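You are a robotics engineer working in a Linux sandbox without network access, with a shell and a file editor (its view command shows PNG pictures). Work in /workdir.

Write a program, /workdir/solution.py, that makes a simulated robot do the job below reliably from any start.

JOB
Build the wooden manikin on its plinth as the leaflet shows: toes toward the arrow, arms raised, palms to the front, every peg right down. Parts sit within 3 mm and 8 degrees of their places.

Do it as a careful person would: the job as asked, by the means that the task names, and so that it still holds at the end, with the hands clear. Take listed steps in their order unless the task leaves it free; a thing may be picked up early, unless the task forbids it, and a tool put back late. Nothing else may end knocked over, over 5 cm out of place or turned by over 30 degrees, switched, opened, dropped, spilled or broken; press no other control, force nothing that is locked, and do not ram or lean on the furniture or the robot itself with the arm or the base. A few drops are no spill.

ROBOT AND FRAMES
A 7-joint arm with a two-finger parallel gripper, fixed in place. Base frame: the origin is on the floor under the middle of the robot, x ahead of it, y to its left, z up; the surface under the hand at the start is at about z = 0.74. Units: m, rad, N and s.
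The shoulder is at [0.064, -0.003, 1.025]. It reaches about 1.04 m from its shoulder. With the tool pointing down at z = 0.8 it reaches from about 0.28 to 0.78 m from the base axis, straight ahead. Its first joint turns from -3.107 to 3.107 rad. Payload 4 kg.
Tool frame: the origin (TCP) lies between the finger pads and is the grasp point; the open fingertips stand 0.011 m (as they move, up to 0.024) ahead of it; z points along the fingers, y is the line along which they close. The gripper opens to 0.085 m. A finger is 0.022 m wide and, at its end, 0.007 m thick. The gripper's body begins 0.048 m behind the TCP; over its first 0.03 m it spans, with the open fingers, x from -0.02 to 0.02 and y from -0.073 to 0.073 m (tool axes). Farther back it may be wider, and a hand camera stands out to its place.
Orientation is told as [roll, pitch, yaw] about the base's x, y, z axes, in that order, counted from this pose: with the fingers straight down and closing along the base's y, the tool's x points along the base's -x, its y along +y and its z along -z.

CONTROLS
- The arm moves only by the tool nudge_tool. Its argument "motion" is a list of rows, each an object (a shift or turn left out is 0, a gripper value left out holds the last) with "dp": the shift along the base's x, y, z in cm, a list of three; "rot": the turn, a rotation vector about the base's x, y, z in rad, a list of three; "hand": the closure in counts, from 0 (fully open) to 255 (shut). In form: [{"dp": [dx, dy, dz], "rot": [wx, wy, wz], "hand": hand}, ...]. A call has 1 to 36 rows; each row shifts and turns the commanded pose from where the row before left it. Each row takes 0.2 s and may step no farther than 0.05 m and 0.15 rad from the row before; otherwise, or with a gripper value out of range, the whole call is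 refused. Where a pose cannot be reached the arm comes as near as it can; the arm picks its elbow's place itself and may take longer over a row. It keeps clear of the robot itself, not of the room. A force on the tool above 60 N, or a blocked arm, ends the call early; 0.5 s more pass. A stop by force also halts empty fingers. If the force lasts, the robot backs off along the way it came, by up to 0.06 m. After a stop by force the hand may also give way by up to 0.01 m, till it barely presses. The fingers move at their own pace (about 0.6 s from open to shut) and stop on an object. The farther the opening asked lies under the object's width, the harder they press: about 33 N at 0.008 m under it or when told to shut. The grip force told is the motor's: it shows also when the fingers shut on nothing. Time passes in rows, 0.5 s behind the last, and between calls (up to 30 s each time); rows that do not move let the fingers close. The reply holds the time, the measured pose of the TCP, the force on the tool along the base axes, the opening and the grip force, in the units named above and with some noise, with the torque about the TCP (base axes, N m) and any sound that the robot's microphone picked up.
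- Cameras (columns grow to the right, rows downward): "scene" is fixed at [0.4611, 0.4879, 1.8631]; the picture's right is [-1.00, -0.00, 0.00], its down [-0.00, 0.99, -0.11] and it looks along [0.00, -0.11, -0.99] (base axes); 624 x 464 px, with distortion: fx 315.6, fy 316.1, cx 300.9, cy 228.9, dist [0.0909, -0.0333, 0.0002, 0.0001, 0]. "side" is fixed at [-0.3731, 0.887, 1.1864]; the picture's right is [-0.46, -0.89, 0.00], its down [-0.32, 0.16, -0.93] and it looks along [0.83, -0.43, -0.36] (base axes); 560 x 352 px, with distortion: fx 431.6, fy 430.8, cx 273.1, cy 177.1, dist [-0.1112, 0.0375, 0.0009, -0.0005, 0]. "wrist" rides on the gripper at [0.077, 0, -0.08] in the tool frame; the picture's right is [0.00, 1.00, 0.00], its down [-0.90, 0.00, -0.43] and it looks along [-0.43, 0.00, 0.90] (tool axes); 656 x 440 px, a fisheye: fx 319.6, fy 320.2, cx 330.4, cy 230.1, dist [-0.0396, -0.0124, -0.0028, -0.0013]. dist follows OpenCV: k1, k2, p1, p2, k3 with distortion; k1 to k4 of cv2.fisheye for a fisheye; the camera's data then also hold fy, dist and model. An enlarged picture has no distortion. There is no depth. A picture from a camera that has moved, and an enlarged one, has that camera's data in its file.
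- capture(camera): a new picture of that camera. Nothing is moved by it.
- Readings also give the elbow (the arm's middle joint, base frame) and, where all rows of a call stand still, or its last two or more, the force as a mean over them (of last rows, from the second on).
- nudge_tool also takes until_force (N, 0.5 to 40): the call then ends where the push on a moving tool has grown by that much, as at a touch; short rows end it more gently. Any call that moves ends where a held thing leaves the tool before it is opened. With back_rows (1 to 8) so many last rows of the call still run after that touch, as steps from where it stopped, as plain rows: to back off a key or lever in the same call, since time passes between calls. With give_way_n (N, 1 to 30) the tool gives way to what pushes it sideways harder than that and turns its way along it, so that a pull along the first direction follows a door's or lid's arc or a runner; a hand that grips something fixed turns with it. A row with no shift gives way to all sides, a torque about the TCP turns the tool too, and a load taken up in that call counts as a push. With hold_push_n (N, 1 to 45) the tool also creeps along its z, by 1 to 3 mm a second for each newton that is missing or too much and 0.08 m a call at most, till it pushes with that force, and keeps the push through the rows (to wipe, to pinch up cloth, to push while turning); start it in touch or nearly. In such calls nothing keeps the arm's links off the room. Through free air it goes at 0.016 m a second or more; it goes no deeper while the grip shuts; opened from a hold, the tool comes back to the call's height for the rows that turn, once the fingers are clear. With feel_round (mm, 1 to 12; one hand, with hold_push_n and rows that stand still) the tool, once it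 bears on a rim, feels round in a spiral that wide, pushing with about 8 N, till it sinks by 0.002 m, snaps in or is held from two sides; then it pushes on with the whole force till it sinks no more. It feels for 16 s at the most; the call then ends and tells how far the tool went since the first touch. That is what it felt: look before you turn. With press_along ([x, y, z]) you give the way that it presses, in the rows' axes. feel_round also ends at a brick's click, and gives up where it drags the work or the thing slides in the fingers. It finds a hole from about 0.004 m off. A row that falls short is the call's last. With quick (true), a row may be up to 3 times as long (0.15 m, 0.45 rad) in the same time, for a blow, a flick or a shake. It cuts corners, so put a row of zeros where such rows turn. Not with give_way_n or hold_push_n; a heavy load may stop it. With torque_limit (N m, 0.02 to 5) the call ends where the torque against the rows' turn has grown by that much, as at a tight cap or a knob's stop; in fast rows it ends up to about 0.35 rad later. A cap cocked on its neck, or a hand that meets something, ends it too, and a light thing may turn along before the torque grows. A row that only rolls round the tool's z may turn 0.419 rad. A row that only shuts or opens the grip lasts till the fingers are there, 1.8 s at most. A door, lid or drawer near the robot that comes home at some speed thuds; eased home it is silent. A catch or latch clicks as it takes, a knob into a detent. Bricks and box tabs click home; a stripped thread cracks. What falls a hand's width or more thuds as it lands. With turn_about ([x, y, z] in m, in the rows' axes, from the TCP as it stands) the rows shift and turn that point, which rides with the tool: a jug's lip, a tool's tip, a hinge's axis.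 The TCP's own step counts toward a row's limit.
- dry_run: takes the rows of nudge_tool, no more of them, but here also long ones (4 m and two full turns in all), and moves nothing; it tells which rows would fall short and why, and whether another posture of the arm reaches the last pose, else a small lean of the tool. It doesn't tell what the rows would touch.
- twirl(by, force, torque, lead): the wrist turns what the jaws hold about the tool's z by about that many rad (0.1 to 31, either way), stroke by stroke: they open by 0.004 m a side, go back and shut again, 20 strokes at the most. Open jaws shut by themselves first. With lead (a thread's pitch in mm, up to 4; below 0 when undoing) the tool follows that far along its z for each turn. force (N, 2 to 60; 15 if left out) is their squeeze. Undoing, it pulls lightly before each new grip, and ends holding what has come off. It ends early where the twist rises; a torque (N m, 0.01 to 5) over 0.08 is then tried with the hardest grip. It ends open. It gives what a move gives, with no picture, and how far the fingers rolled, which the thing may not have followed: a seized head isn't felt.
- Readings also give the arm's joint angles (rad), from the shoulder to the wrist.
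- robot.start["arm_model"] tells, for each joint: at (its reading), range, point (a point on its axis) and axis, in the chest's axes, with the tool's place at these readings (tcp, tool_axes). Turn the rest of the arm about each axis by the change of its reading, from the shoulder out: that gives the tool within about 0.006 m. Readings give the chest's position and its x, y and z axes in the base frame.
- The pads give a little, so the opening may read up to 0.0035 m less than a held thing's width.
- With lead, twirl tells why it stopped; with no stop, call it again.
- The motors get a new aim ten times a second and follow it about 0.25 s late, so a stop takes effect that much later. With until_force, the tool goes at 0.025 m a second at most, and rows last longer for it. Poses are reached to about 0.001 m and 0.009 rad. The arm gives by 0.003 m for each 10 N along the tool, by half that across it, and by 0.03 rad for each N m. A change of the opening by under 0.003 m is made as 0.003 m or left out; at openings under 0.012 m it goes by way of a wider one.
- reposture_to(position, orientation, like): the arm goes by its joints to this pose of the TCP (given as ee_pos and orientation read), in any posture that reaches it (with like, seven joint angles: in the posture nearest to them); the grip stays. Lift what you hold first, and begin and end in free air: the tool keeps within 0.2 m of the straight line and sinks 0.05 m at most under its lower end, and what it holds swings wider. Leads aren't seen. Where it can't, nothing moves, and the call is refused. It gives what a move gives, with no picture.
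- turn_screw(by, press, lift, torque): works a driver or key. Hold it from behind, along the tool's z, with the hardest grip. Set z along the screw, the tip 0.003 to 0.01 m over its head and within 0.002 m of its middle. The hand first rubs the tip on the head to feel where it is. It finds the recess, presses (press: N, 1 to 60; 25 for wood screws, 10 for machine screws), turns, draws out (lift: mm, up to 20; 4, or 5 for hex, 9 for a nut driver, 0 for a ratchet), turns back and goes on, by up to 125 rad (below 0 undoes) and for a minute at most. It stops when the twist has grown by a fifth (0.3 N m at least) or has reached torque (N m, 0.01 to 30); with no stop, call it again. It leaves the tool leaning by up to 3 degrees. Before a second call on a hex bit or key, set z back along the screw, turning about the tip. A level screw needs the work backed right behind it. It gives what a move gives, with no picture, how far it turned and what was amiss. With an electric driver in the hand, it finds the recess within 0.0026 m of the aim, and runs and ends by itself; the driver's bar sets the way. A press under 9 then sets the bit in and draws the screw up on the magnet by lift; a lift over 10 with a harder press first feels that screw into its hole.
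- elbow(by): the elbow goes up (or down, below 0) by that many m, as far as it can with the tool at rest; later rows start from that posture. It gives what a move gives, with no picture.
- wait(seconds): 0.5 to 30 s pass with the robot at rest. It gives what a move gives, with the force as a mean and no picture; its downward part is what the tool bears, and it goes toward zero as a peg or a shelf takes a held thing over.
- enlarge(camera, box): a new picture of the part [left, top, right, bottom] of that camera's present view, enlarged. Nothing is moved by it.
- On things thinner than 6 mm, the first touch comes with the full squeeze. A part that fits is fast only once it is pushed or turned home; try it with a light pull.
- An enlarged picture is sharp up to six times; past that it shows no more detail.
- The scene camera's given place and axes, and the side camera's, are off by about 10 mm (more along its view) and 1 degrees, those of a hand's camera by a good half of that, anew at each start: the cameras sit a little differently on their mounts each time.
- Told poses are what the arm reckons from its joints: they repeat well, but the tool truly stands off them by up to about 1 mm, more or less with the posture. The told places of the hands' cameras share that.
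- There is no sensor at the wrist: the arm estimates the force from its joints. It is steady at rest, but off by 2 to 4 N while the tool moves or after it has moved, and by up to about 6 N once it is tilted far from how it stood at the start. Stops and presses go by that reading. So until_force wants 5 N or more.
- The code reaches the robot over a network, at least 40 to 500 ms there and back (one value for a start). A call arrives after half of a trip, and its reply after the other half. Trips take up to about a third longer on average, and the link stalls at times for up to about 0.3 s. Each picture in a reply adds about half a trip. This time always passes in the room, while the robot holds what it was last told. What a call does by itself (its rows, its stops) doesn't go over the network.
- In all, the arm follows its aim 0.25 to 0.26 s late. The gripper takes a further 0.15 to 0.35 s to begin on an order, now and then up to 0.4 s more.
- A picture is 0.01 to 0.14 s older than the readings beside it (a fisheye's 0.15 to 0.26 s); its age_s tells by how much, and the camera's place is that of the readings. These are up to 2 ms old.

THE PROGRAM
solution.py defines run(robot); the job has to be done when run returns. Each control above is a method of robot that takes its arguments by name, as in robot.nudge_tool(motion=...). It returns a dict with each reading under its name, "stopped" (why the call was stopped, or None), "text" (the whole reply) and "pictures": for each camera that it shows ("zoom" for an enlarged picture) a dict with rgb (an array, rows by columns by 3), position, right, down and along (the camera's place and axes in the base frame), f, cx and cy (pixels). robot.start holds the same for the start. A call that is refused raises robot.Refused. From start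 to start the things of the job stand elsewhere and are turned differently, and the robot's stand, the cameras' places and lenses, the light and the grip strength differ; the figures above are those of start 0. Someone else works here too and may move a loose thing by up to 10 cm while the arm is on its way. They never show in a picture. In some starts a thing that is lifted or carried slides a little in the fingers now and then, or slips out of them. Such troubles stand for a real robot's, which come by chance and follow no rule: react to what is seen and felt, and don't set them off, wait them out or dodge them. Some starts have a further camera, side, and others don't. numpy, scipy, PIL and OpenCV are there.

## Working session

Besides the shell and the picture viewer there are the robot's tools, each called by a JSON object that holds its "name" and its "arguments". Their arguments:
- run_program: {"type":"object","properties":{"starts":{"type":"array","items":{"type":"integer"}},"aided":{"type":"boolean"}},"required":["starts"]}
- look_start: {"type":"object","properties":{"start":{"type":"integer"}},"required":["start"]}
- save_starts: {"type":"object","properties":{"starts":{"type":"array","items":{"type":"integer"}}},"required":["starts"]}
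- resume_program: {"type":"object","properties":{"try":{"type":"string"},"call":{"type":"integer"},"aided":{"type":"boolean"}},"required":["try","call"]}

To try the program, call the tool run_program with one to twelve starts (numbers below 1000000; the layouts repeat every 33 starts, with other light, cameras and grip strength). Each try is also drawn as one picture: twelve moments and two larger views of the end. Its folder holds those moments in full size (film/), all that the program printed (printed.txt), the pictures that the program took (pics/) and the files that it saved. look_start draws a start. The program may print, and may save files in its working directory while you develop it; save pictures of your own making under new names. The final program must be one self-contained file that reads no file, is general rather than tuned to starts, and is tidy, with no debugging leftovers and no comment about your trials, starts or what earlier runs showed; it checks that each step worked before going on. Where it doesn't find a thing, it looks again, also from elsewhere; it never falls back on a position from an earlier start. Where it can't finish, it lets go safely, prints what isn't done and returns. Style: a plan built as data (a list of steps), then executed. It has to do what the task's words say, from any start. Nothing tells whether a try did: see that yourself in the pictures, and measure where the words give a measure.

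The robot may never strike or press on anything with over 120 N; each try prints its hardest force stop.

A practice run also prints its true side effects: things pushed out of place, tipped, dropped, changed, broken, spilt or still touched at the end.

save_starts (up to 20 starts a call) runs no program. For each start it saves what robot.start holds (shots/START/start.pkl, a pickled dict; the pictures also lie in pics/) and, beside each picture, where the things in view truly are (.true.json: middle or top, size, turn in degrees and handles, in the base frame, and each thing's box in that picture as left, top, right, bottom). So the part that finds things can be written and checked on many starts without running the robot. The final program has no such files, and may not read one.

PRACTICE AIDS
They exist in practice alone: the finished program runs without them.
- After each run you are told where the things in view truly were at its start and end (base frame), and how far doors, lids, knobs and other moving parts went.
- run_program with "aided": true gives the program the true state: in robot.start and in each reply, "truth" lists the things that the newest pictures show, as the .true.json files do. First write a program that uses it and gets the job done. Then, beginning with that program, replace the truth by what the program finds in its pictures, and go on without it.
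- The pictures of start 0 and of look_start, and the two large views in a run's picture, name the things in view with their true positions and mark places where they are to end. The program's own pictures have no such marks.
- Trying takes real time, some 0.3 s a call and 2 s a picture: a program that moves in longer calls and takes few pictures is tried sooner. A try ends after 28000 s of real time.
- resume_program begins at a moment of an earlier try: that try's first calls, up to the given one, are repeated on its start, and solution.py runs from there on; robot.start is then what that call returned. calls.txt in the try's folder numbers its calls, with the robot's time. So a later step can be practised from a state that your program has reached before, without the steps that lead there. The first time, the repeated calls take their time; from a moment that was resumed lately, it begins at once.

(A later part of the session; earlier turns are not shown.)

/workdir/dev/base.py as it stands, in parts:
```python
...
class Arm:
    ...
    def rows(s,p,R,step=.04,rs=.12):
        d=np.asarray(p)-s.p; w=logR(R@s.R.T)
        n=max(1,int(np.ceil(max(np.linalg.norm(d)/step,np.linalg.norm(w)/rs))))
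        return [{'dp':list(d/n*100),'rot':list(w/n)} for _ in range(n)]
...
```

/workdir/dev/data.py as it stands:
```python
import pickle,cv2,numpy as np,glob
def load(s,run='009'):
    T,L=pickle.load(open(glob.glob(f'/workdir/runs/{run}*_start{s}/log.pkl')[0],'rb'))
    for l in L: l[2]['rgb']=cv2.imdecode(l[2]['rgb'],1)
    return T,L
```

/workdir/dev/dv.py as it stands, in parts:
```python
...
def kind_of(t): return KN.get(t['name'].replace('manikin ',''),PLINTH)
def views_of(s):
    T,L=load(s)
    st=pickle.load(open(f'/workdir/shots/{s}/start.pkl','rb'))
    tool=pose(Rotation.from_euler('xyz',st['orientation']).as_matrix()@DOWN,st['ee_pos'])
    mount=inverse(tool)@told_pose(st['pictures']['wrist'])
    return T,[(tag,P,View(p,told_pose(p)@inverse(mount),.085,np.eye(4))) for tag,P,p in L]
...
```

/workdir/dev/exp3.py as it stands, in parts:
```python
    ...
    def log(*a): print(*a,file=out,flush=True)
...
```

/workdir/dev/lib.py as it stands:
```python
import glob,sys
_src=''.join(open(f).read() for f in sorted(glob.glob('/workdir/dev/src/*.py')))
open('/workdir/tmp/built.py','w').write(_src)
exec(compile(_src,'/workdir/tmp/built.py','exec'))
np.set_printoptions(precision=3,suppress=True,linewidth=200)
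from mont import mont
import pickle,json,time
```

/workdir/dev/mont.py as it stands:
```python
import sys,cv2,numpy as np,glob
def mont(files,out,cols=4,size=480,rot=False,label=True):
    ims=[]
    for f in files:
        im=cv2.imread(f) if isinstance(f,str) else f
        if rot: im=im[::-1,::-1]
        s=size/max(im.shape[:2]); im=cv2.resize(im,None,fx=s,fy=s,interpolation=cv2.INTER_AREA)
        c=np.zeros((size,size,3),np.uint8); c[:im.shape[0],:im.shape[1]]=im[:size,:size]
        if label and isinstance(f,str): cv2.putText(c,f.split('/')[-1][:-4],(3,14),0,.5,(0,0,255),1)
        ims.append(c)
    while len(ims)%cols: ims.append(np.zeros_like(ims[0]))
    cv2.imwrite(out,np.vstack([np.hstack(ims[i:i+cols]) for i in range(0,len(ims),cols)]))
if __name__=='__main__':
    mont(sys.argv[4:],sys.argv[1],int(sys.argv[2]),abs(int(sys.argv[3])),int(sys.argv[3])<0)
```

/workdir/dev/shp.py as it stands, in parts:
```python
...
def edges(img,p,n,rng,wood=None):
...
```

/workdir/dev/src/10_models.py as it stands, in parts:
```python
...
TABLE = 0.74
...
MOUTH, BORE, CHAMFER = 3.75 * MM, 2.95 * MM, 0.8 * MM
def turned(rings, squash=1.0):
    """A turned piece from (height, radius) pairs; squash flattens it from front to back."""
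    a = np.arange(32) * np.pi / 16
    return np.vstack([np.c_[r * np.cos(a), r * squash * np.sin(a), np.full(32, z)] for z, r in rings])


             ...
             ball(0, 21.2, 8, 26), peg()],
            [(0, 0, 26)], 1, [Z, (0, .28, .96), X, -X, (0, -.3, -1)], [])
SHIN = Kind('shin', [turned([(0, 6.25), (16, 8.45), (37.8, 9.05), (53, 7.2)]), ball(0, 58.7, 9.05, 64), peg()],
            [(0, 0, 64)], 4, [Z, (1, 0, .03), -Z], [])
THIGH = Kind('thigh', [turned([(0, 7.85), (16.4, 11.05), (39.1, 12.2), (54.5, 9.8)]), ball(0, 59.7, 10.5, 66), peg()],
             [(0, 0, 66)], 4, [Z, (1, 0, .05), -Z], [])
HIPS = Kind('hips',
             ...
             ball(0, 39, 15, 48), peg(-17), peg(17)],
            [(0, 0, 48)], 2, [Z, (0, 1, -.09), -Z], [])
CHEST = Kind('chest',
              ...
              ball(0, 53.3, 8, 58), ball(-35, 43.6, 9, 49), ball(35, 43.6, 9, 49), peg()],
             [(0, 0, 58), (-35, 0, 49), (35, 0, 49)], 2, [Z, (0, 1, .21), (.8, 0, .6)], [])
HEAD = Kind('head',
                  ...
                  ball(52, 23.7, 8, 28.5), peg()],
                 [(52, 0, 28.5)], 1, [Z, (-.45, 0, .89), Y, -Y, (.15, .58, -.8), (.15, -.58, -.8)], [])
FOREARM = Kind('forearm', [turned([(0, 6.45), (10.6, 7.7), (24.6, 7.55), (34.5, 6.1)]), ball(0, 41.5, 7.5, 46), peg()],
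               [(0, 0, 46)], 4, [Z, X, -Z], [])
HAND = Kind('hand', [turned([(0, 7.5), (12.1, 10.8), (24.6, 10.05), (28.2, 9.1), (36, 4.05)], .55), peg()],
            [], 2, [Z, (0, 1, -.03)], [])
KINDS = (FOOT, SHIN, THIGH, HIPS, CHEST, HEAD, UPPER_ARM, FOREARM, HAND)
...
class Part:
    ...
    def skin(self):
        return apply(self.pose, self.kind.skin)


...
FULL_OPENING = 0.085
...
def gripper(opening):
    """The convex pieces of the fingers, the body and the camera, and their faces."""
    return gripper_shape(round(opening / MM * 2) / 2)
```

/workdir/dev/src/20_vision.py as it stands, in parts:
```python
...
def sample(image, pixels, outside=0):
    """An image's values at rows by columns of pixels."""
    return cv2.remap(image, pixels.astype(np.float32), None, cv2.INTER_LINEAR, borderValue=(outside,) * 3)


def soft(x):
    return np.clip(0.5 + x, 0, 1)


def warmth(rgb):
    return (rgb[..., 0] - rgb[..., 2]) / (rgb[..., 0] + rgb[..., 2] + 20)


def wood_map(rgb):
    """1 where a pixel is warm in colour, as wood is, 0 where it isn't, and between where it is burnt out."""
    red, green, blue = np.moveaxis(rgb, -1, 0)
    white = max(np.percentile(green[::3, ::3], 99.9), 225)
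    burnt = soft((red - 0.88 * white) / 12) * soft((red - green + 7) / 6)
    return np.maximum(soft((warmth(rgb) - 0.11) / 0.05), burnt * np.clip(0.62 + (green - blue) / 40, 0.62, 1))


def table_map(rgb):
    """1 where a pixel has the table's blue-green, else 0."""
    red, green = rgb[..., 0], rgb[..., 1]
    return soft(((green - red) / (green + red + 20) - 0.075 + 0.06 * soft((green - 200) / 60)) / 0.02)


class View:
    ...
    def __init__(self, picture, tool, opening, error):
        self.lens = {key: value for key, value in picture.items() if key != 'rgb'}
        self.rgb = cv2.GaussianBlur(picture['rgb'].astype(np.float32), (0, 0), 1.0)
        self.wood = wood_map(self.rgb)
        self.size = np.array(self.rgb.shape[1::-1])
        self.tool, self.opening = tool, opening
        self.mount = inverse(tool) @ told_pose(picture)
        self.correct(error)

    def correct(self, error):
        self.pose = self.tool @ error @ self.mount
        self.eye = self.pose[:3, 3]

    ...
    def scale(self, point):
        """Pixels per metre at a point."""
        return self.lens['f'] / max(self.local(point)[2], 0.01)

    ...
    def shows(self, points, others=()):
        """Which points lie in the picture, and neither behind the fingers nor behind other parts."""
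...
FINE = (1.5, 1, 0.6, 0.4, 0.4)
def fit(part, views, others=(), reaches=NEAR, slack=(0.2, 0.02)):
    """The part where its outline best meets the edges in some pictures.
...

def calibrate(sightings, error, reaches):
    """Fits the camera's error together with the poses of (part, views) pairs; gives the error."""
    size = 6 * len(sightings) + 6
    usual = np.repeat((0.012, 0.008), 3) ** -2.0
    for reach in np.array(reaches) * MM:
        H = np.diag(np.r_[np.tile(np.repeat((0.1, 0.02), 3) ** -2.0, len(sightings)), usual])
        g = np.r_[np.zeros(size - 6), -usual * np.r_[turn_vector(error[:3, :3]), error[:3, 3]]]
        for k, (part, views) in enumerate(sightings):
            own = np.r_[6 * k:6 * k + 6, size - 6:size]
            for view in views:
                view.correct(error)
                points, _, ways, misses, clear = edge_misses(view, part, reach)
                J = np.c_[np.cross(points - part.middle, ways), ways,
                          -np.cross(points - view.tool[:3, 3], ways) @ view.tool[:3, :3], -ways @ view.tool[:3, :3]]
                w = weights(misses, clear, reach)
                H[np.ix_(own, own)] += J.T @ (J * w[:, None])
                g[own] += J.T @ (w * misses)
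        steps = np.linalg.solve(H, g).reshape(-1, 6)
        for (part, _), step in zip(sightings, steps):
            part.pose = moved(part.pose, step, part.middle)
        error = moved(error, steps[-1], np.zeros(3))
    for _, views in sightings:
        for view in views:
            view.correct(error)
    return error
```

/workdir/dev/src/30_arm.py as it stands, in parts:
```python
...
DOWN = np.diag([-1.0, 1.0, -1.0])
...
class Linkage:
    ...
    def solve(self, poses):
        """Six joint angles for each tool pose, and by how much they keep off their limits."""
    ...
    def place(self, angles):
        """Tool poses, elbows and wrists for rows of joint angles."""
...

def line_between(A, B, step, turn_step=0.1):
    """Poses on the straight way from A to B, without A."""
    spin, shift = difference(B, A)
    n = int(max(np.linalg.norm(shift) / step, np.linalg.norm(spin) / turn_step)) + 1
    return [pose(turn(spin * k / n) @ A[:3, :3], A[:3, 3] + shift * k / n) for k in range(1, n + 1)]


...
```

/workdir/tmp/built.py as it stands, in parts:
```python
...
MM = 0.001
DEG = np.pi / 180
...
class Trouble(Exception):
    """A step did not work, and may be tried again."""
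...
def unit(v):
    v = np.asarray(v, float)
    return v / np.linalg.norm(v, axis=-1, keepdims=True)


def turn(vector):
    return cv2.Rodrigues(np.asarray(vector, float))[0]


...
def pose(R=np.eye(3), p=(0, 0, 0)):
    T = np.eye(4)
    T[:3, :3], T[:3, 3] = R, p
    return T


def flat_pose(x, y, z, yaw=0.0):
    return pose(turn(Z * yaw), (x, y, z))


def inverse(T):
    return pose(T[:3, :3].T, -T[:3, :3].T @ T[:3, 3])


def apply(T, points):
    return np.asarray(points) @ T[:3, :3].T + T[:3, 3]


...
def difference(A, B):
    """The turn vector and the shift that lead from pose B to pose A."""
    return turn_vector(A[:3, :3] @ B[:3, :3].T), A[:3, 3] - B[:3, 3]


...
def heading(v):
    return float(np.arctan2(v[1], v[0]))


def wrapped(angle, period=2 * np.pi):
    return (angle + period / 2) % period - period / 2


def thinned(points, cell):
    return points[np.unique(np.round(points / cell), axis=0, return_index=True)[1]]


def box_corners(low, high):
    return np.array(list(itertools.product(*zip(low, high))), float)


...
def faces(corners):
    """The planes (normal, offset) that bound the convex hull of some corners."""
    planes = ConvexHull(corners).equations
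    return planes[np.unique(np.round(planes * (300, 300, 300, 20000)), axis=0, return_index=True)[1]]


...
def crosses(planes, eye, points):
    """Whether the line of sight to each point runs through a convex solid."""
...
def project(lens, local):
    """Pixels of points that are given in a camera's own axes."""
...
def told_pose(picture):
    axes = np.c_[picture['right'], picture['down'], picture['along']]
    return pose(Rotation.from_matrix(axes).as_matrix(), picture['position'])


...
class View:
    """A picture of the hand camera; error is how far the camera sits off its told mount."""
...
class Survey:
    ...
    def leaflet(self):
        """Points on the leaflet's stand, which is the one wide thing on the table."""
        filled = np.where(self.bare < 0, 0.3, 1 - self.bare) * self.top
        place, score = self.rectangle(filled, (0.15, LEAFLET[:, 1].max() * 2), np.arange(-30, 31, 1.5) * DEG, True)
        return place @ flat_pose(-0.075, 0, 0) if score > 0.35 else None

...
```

```bash
cd /workdir/dev/src; python3 - <<'EOF'
s=open('10_models.py').read()
s=s.replace("1, [Z, (0, .28, .96), X, -X, (0, -.3, -1)], [])","1, [(0, .28, .96), X, -X], [])")
s=s.replace("[Z, (0, 1, .21), (.8, 0, .6)]","[Z, (0, 1, .21)]")
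s=s.replace("[Z, (-.45, 0, .89), Y, -Y, (.15, .58, -.8), (.15, -.58, -.8)]","[(-.45, 0, .89), Y, -Y, (.2, .6, -.8), (.2, -.6, -.8)]")
s=s.replace("4, [Z, (1, 0, .03), -Z], [])","4, [Z, X], [])").replace("4, [Z, (1, 0, .05), -Z], [])","4, [Z, X], [])").replace("[Z, (0, 1, -.09), -Z]","[Z, Y]").replace("4, [Z, X, -Z]","4, [Z, X]").replace("[Z, (0, 1, -.03)]","[Z, Y]")
s+='''

class Shape:
    """The gripper and what it holds, as convex pieces that each keep a margin around them."""

    MARGINS = np.array([0, 0, 1, 1, 3, 3, 3, 8, 8, 8, 8]) * MM

    def __init__(self, opening, held=None):
        pieces, planes = gripper(opening)
        margins = list(self.MARGINS)
        if held:
            box = apply(held.pose, box_corners(held.kind.corners.min(0), held.kind.corners.max(0)))
            pieces, planes, margins = pieces + [box], planes + [faces(box)], margins + [0]
        self.planes = np.vstack([p - (0, 0, 0, margin) for p, margin in zip(planes, margins)])
        self.starts = np.cumsum([0] + [len(p) for p in planes[:-1]])
        self.corners = np.vstack(pieces)
        self.margins = np.repeat(margins, [len(piece) for piece in pieces])
        self.low, self.high = self.corners.min(0) - 0.04, self.corners.max(0) + 0.04

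    def lowest(self, tools):
        """The height of its lowest point at some tool poses."""
        return (tools[..., 2, :3] @ self.corners.T - self.margins).min(-1) + tools[..., 2, 3]

    def gap(self, points):
        """Its distance from some points in the tool's frame, up to 0.04 m."""
        points = points[((points > self.low) & (points < self.high)).all(1)]
        sides = self.planes[:, :3] @ points.T + self.planes[:, 3:]
        return np.maximum.reduceat(sides, self.starts).min(initial=0.04)
'''
open('10_models.py','w').write(s)

s=open('30_arm.py').read()
s=s[:s.index("def line_between")]
s+='''class Room:
    """What is known to stand where."""

    def __init__(self, linkage):
        self.linkage = linkage
        self.table = TABLE
        self.unknown_height = 0.25      # things that are not found yet stand no higher
        self.edges = np.zeros((0, 3))   # the lines that bound the table's top
        self.leaflet = None
        self.trays = []
        self.plinth = None
        self.loose = []
        self.built = {}

    def parts(self, without=None):
        return [part for part in (self.plinth, *self.loose, *self.built.values()) if part and part is not without]

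    def inside(self, points):
        """How far points lie within the table's edges."""
        return -(points[..., :2] @ self.edges[:, :2].T + self.edges[:, 2]).max(-1, initial=-1)

    def backed(self, eye, points):
        """Which points are seen against the table's top, and not against the floor or the leaflet."""
        landing = eye + (points - eye) * (eye[2] - TABLE) / (eye[2] - points[..., 2:])
        backed = self.inside(landing) > 4 * MM
        if self.leaflet is not None:
            backed &= ~crosses(faces(self.leaflet), eye, landing.reshape(-1, 3)).reshape(backed.shape)
        return backed

    def cloud(self, site=None, without=None, more=()):
        """Points on all that is in the hand's way; they lie closer together near a site."""
        column = turned([(z, 0.07) for z in np.arange(0.7, 1.12, 0.03)]) + (*self.linkage.shoulder[:2], 0)
        solids = [column, *self.trays, *(part.skin for part in (*self.parts(without), *more))]
        points = np.vstack(solids + ([] if self.leaflet is None else [skin(self.leaflet, 0.015)]))
        near = np.zeros(len(points), bool) if site is None else np.linalg.norm(points - site, axis=1) < 0.09
        return np.vstack([points[near], thinned(points[~near], 0.009)])

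    def gap(self, tool, shape, cloud):
        """How far the hand and the forearm keep off the table and a cloud of points."""
        gap = min(shape.lowest(tool) - self.table - self.unknown_height, shape.gap(apply(inverse(tool), cloud)))
        high = cloud[(cloud[:, 2] > TABLE + 0.12) & (np.hypot(cloud[:, 0], cloud[:, 1]) > 0.2)]
        if gap > 0 and len(high):
            _, (elbow,), (wrist,) = self.linkage.place(self.linkage.solve(tool)[0])
            share = np.clip((high - wrist) @ (elbow - wrist) / self.linkage.fore ** 2, 0, 1)
            gap = min(gap, np.linalg.norm(high - wrist - np.outer(share, elbow - wrist), axis=1).min() - 0.075)
        return gap


def line_between(A, B, step, turn_step=0.1):
    """Poses on the straight way from A to B, without A."""
    spin, shift = difference(B, A)
    n = int(max(np.linalg.norm(shift) / step, np.linalg.norm(spin) / turn_step)) + 1
    return [pose(turn(spin * k / n) @ A[:3, :3], A[:3, 3] + shift * k / n) for k in range(1, n + 1)]


def row(shift=(0, 0, 0), spin=(0, 0, 0)):
    return {'dp': [100 * float(d) for d in shift], 'rot': [float(w) for w in spin]}


class Arm:
    SHIFT_STEP, TURN_STEP = 1 * MM, 0.5 * DEG   # the least that it moves along and about a base axis

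    def __init__(self, robot, room):
        self.robot, self.room, self.linkage = robot, room, room.linkage
        self.held = None                        # the part in the fingers, in the tool's frame
        self.note(robot.start)

    def note(self, reply):
        self.reply = reply
        self.tool = pose(Rotation.from_euler('xyz', reply['orientation']).as_matrix() @ DOWN, reply['ee_pos'])
        self.opening = reply['opening']
        self.force = np.array(reply['wrist_force'])
        return reply.get('stopped')

    def shape(self):
        return Shape(self.opening, self.held)

    def angles(self):
        """The present posture in the linkage's terms."""
        q = self.linkage.solve(self.tool)[0][0]
        roll = self.reply['joint angles'][6]
        q[5] = roll + wrapped(q[5] - roll)
        return q

    def nudge(self, rows, **options):
        """Runs some rows; tells why it stopped, if it did."""
        for i in range(0, len(rows), 36):
            stopped = self.note(self.robot.nudge_tool(motion=rows[i:i + 36], **options))
            if stopped:
                log('      stopped:', stopped, self.force)  # dev
                return stopped
        return None

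    def follow(self, poses, **options):
        return self.nudge([row(*difference(b, a)[::-1]) for a, b in zip([self.tool, *poses], poses)], **options)

    def straight(self, goal, step=0.025, **options):
        return self.follow(line_between(self.tool, goal, step), **options)

    def slide(self, shift, step=0.025, **options):
        """Shifts by whole steps, which the arm follows more exactly than other ways."""
        shift = np.round(np.asarray(shift) / self.SHIFT_STEP) * self.SHIFT_STEP
        n = int(np.ceil(np.linalg.norm(shift) / step))
        return self.nudge([row(shift / n)] * n, **options) if n else None

    def settle(self, goal, point, tries=3):
        """Trims the pose by whole steps, so that a point that rides with the tool comes to its place."""
        for _ in range(tries):
            spin, lever = difference(goal, self.tool)[0], self.tool[:3, :3] @ point
            spins = (np.round(spin / self.TURN_STEP) + box_corners((-1, -1, 0), (0, 0, 0))[::2]) * self.TURN_STEP
            spins = np.vstack([spins, spins + (self.TURN_STEP, self.TURN_STEP, 0)])
            wanted = apply(goal, point) - apply(self.tool, point) - np.cross(spins, lever)
            shifts = np.round(wanted / self.SHIFT_STEP) * self.SHIFT_STEP
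            misses = np.hypot(np.linalg.norm((wanted - shifts)[:, :2], axis=1), 0.025 * np.linalg.norm(spins - spin, axis=1))
            now = np.hypot(np.linalg.norm((apply(goal, point) - apply(self.tool, point)) * (1, 1, 0.3)), 0.025 * np.linalg.norm(spin))
            k = misses.argmin()
            if now < misses[k] + 0.15 * MM:
                break
            n = int(max(np.linalg.norm(shifts[k]) / 0.01, np.linalg.norm(spins[k]) / 0.05)) + 1
            self.nudge([row(shifts[k] / n, spins[k] / n)] * n)

    def route(self, goal):
        """Tool poses, a row apart, on a way to the goal that keeps clear of the room."""
        start, (end,), (margin,) = self.angles(), *self.linkage.solve(goal)
        if margin < -0.03:
            raise Trouble('a pose is out of reach')
        shape, cloud = self.shape(), self.room.cloud()
        ends = [min(self.room.gap(T, shape, cloud), 0.03) for T in (self.tool, goal)]
        lift, chance = np.eye(6)[1], np.random.default_rng(0)
        ways = [[start - a * lift, end - b * lift]
                for a, b in sorted(itertools.product((0, 0.08, 0.18, 0.32, 0.5), repeat=2), key=sum)]
        ways += [[q + chance.normal(0, 0.25, 6) - 0.3 * lift for q in (start, end)] for _ in range(120)]
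        best = (-np.inf, None)
        for way in ways:
            stops = [start, *np.clip(way, np.minimum(self.linkage.LOW, start), np.maximum(self.linkage.HIGH, start)), end]
            fine = np.vstack([np.linspace(a, b, int(np.abs(b - a).max() / 0.01) + 2) for a, b in zip(stops, stops[1:])])
            poses = self.linkage.place(fine)[0]
            moves = np.diff(poses, axis=0)
            run = np.r_[0, np.cumsum(np.maximum(np.linalg.norm(moves[:, :3, 3], axis=1) / 0.04,
                                                np.linalg.norm(moves[:, :3, :3], axis=(1, 2)) / 0.17))]
            marks = np.unique(np.searchsorted(run, np.linspace(0, run[-1], int(run[-1] * 2) + 2)).clip(0, len(run) - 1))
            worst = np.inf
            for k in marks[np.argsort(np.abs(run[marks] - run[-1] / 2))]:
                wanted = min(0.03, ends[0] + 0.004 * run[k], ends[1] + 0.004 * (run[-1] - run[k]))
                worst = min(worst, self.room.gap(poses[k], shape, cloud) - wanted)
                if worst <= best[0]:
                    break
            else:
                count = int(run[-1]) + 2
                eased = np.interp(np.arange(1, count + 3), (0, 2, count, count + 2), np.array((0, 1, count - 1, count)) * run[-1] / count)
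                best = (worst, [*poses[np.searchsorted(run, eased[:-1]).clip(0, len(run) - 1)], goal])
                if worst > -0.002:
                    break
        if best[0] < -0.02:
            raise Trouble('there is no clear way')
        return best[1]

    def travel(self, goal):
        if self.follow(self.route(goal)):
            raise Trouble('the arm was stopped on its way')
        if abs(self.reply['joint angles'][2]) > 0.3:
            self.note(self.robot.elbow(by=0.1))
        spin, shift = difference(goal, self.tool)
        if np.linalg.norm(shift) > 0.02 or np.linalg.norm(spin) > 0.1:
            raise Trouble('the arm fell short')

    def open_to(self, width):
        self.nudge([{'hand': int(round(255 * np.clip(1 - width / FULL_OPENING, 0, 1)))}])

    def rest(self, seconds=0.5):
        self.note(self.robot.wait(seconds=seconds))


class Eyes:
    """The hand camera."""

    def __init__(self, robot, arm):
        self.robot, self.arm, self.room = robot, arm, arm.room
        self.lens = robot.start['pictures']['wrist']
        self.size = np.array(self.lens['rgb'].shape[1::-1])
        self.mount = inverse(arm.tool) @ told_pose(self.lens)
        self.error = np.eye(4)

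    def wide(self):
        self.arm.rest()
        return View(self.robot.capture(camera='wrist')['pictures']['wrist'], self.arm.tool, self.arm.opening, self.error)

    def close_up(self, point, size, rested=False):
        """An enlarged picture of what lies within a size around a point."""
        if not rested:
            self.arm.rest()
        local = apply(inverse(self.arm.tool @ self.error @ self.mount), point)
        half = np.clip(size / 2 / np.linalg.norm(local) * self.lens['f'], 55, self.size[1] / 2)
        middle = np.clip(project(self.lens, local), half, self.size - half)
        reply = self.robot.enlarge(camera='wrist', box=[int(v) for v in (*(middle - half), *(middle + half))])
        return View(reply['pictures']['zoom'], self.arm.tool, self.arm.opening, self.error)

    def aimed(self, eye, target, up, above=0.0):
        """The tool pose that has the camera at a place and a target so far above the picture's middle."""
        along = unit(target - eye)
        right = unit(np.cross(along, up))
        return pose(np.c_[right, np.cross(along, right), along] @ turn(-X * above), eye) @ inverse(self.mount)

    def look_around(self, point, size, count, distances=(0.25,), rolls=(None,), earlier=()):
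        """Enlarged pictures of a point from several sides."""
        views, cloud = [], self.room.cloud()
        others = cloud[np.linalg.norm((cloud - point)[:, :2], axis=1) > 0.04]
        for k in range(count):
            distance, wanted_roll = distances[k % len(distances)], rolls[k % len(rolls)]
            choices = np.array(list(itertools.product((0.2, 0.5, 0.75, 1.0), np.arange(12) * np.pi / 6,
                                                      np.arange(-3, 4) * 0.6, (distance, distance + 0.08))))
            slant, side, roll, far = choices.T
            rays = np.c_[np.sin(slant) * np.cos(side), np.sin(slant) * np.sin(side), np.cos(slant)]
            tools = np.array([self.aimed(point + ray * d, point, turn(Z * (heading(point) + r)) @ X, 12 * DEG)
                              for ray, r, d in zip(rays, roll, far)])
            angles, margins = self.arm.linkage.solve(tools)
            costs = 0.15 * np.abs(angles - self.arm.angles()).max(1) + 0.5 * np.abs(slant - 0.5) + 4 * far
            if wanted_roll is not None:
                costs += 0.6 * np.abs(roll - wanted_roll)
            for view in (*earlier, *views):
                costs += 1.5 * np.maximum(0.8 - np.arccos(np.clip(rays @ unit(view.eye - point), -1, 1)), 0)
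            hidden = [(np.linalg.norm(np.cross(others - point, ray), axis=1)[(others - point) @ ray > 0] < 0.02).any()
                      for ray in rays[::14]]
            costs += np.repeat(hidden, 14)
            shape = self.arm.shape()
            for j in np.argsort(costs):
                if margins[j] > 0.05 and self.room.gap(tools[j], shape, cloud) > 0.025:
                    self.arm.travel(tools[j])
                    views.append(self.close_up(point, size))
                    break
        if not views:
            raise Trouble('a place cannot be looked at')
        return views
'''
open('30_arm.py','w').write(s)
EOF
```

```text
(no output)
```

```bash
cd /workdir/dev/src; python3 - <<'EOF'
s=open('20_vision.py').read()
s=s.replace('''    return cv2.remap(image, pixels.astype(np.float32), None, cv2.INTER_LINEAR, borderValue=(outside,) * 3)
''','''    values = cv2.remap(image, pixels.astype(np.float32), None, cv2.INTER_LINEAR, borderValue=(outside,) * 3)
    return values.astype(np.float32)
''')
s=s.replace('''def wood_map(rgb):
    """1 where a pixel is warm in colour, as wood is, 0 where it isn't, and between where it is burnt out."""
    red, green, blue = np.moveaxis(rgb, -1, 0)
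''','''def wood_map(rgb):
    """1 where a pixel is warm in colour, as wood is, 0 where it isn't, and between where it is burnt out."""
    red, green, blue = np.moveaxis(rgb.astype(np.float32), -1, 0)
''').replace("soft((warmth(rgb) - 0.11) / 0.05)","soft(((red - blue) / (red + blue + 20) - 0.11) / 0.05)")
s=s.replace('''def warmth(rgb):
    return (rgb[..., 0] - rgb[..., 2]) / (rgb[..., 0] + rgb[..., 2] + 20)


''','')
s=s.replace("    red, green = rgb[..., 0], rgb[..., 1]\n","    red, green, _ = np.moveaxis(rgb.astype(np.float32), -1, 0)\n")
s=s.replace("cv2.GaussianBlur(picture['rgb'].astype(np.float32), (0, 0), 1.0)","cv2.GaussianBlur(picture['rgb'], (0, 0), 1.0)")
s=s.replace('''def calibrate(''','''def square_scores(part, view, others, turns):
    """For some turns of a round part about its axis, how well its square socket and peg meet edges."""
    ring = np.array([(1, 1, 0), (-1, 1, 0), (-1, -1, 0), (1, -1, 0)])
    groups = [[(ring * 3 * MM - Z * 10.2 * MM, None), (ring * 3 * MM - Z * 10 * MM, ring * 3 * MM)]]
    back = inverse(part.pose)
    for socket in part.kind.sockets:
        if unit(apply(back, view.eye) - socket)[2] > 0.3:
            groups.append([(socket + ring * MOUTH, None), (socket + ring * BORE - Z * CHAMFER, None)])
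    pixels = max(1.0, 0.22 * MM * view.scale(part.middle))
    share = np.linspace(0.15, 0.85, 7)[:, None, None]
    scores = np.zeros(len(turns))
    for group in groups:
        a = np.vstack([start for start, _ in group])
        b = np.vstack([np.roll(start, 1, 0) if end is None else end for start, end in group])
        points, ahead = (np.concatenate([(a + (b - a) * s).reshape(-1, 3) @ turn(Z * t).T for t in turns])
                         for s in (share, share + 0.05))
        tested = points + Z * 1.2 * MM * (group is not groups[0])
        seen = view.shows(apply(part.pose, tested), others)
        for planes in part.kind.faces:
            seen &= ~crosses(planes + (0, 0, 0, 0.25 * MM), apply(back, view.eye), tested)
        at = view.pixels(apply(part.pose, points))
        normals = unit(view.pixels(apply(part.pose, ahead)) - at + 1e-9)[:, ::-1] * (pixels, -pixels)
        shifts = np.array(list(itertools.product((-0.8, 0, 0.8), repeat=2)))[:, None] * pixels
        one, other = (sample(view.rgb, at + shifts + side * normals) for side in (1, -1))
        contrast = np.linalg.norm(one - other, axis=2) / (np.linalg.norm(one + other, axis=2) + 60)
        votes = (np.sqrt(np.minimum(contrast, 0.25)) - 0.12) * seen
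        scores += votes.reshape(9, len(turns), -1).sum(2).max(0)
    return scores


def squared(part, views, others=(), doubt=np.inf):
    """A round part turned about its axis as its square socket and peg show; doubt is how far off it may be."""
    if part.kind.ways < 4:
        return part
    turns = np.arange(-45, 45, 1.5) * DEG
    scores = sum(square_scores(part, view, others, turns) for view in views)
    scores = ndimage.gaussian_filter1d(scores, 1.3, mode='wrap') - 0.5 * np.minimum((turns / doubt) ** 2, 4)
    k = scores.argmax()
    a, b, c = scores[[k - 1, k, (k + 1) % len(turns)]]
    log('      square %.1f' % (turns[k] / DEG), 'margin %.1f' % (b - scores[np.abs(wrapped(turns - turns[k], np.pi / 2)) > 0.2].max()), 'top %.1f' % b)  # dev
    return Part(part.kind, part.pose @ flat_pose(0, 0, 0, turns[k] + 0.75 * DEG * (a - c) / (a - 2 * b + c - 1e-9)))


def calibrate(''')
open('20_vision.py','w').write(s)
EOF
cat > ../devhead.py <<'EOF'
import sys as _sys, pickle as _pickle, time as _time
_LOG = [None]
_CLOCK = [None]
def log(*a):
    np.set_printoptions(precision=2, suppress=True, linewidth=200)
    t = '%4.0f' % _CLOCK[0].reply['t'] if _CLOCK[0] else ''
    if _LOG[0]: print(t, *a, file=_LOG[0], flush=True)
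EOF
cd ..; python3 - <<'EOF'
s=open('lib.py').read()
s=s.replace("_src=''.join(open(f).read() for f in sorted(glob.glob('/workdir/dev/src/*.py')))","_src=''.join(open(f).read() for f in sorted(glob.glob('/workdir/dev/src/*.py'))+['/workdir/dev/devhead.py'])")
s+="LOG=_LOG\n"
open('lib.py','w').write(s)
EOF
cd /workdir; cat > tmp/q.py <<'EOF'
import sys; sys.path.insert(0,'/workdir/dev')
from dv import *
gt=pickle.load(open('/workdir/tmp/gt.pkl','rb'))
turns=np.arange(-45,45,1.5)*DEG
for s in (0,1,4,9,14,27):
    T,V=views_of(s); E,pl,ps=gt[s]
    for _,_,v in V: v.correct(E)
    parts=[Part(kind_of(t),p) for t,p in zip(T[1:],ps)]; out=[]
    for t,p in zip(T[1:],parts):
        if p.kind.ways<4: continue
        vs=[v for tag,P,v in V if tag=='part' and np.allclose(P,t['centre'])]; ot=[o for o in parts if o is not p]
        q=squared(p,vs,ot); q=fit(q,vs,ot,FINE); q=squared(q,vs,ot)
        sc=[ndimage.gaussian_filter1d(square_scores(q,v,ot,turns),1.3,mode='wrap') for v in vs]; S=sum(sc)
        e=wrapped(heading(q.pose[:3,0])-t['yaw']*DEG,np.pi/2)/DEG if t['tilt']<10 else np.nan
        out.append('%s %.0f m%.0f %s'%(p.kind.name[:2],e,S.max()-S[abs(turns)>.2].max(),[int(turns[x.argmax()]/DEG) for x in sc]))
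    print(s,' | '.join(out))
EOF
time python3 tmp/q.py
```

```text
0 he -1 m2 [0, -45, 0] | sh 1 m7 [1, 0, 0] | th nan m8 [0, 0, 1] | fo -1 m10 [0, 0, 0] | sh 0 m7 [1, 0, 0] | th nan m3 [1, -1, -3] | fo 0 m10 [0, 0, 0]
1 he 2 m1 [0, -45, -45] | sh -1 m5 [0, -1, 1] | th nan m6 [0, 3, 0] | fo 1 m4 [0, -1, -45] | sh 0 m6 [-1, 1, 0] | th nan m4 [0, 0, 0] | fo -1 m8 [1, 0, 0]
4 he 3 m4 [3, -1, -3] | sh 0 m7 [-1, 0, 0] | th nan m6 [4, -1, 0] | fo -1 m9 [0, 0, -1] | sh -0 m4 [0, 0, 0] | th nan m4 [0, 0, 1] | fo -1 m9 [0, 0, 0]
9 he -1 m2 [1, -45, -3] | sh 1 m6 [-1, 1, -1] | th nan m10 [-3, 1, 0] | fo -0 m6 [-45, 0, 0] | sh 1 m7 [1, 0, 0] | th nan m6 [-1, 3, 3] | fo 0 m7 [0, 0, 0]
14 he -3 m1 [4, -45, -1] | sh 0 m5 [0, 0, -1] | th nan m6 [-1, 1, 1] | fo 0 m8 [0, 0, 0] | sh -0 m6 [0, -1, 0] | th nan m10 [-1, -1, 1] | fo -0 m8 [0, 0, 0]
27 he -43 m0 [0, -45, -45] | sh 0 m6 [0, 0, 1] | th nan m6 [0, -1, 1] | fo -1 m8 [1, 0, 0] | sh -0 m6 [0, 0, 0] | th nan m7 [0, 0, -1] | fo -0 m5 [0, 0, -45]
real	0m20.516s
user	0m34.558s
sys	0m0.615s
```

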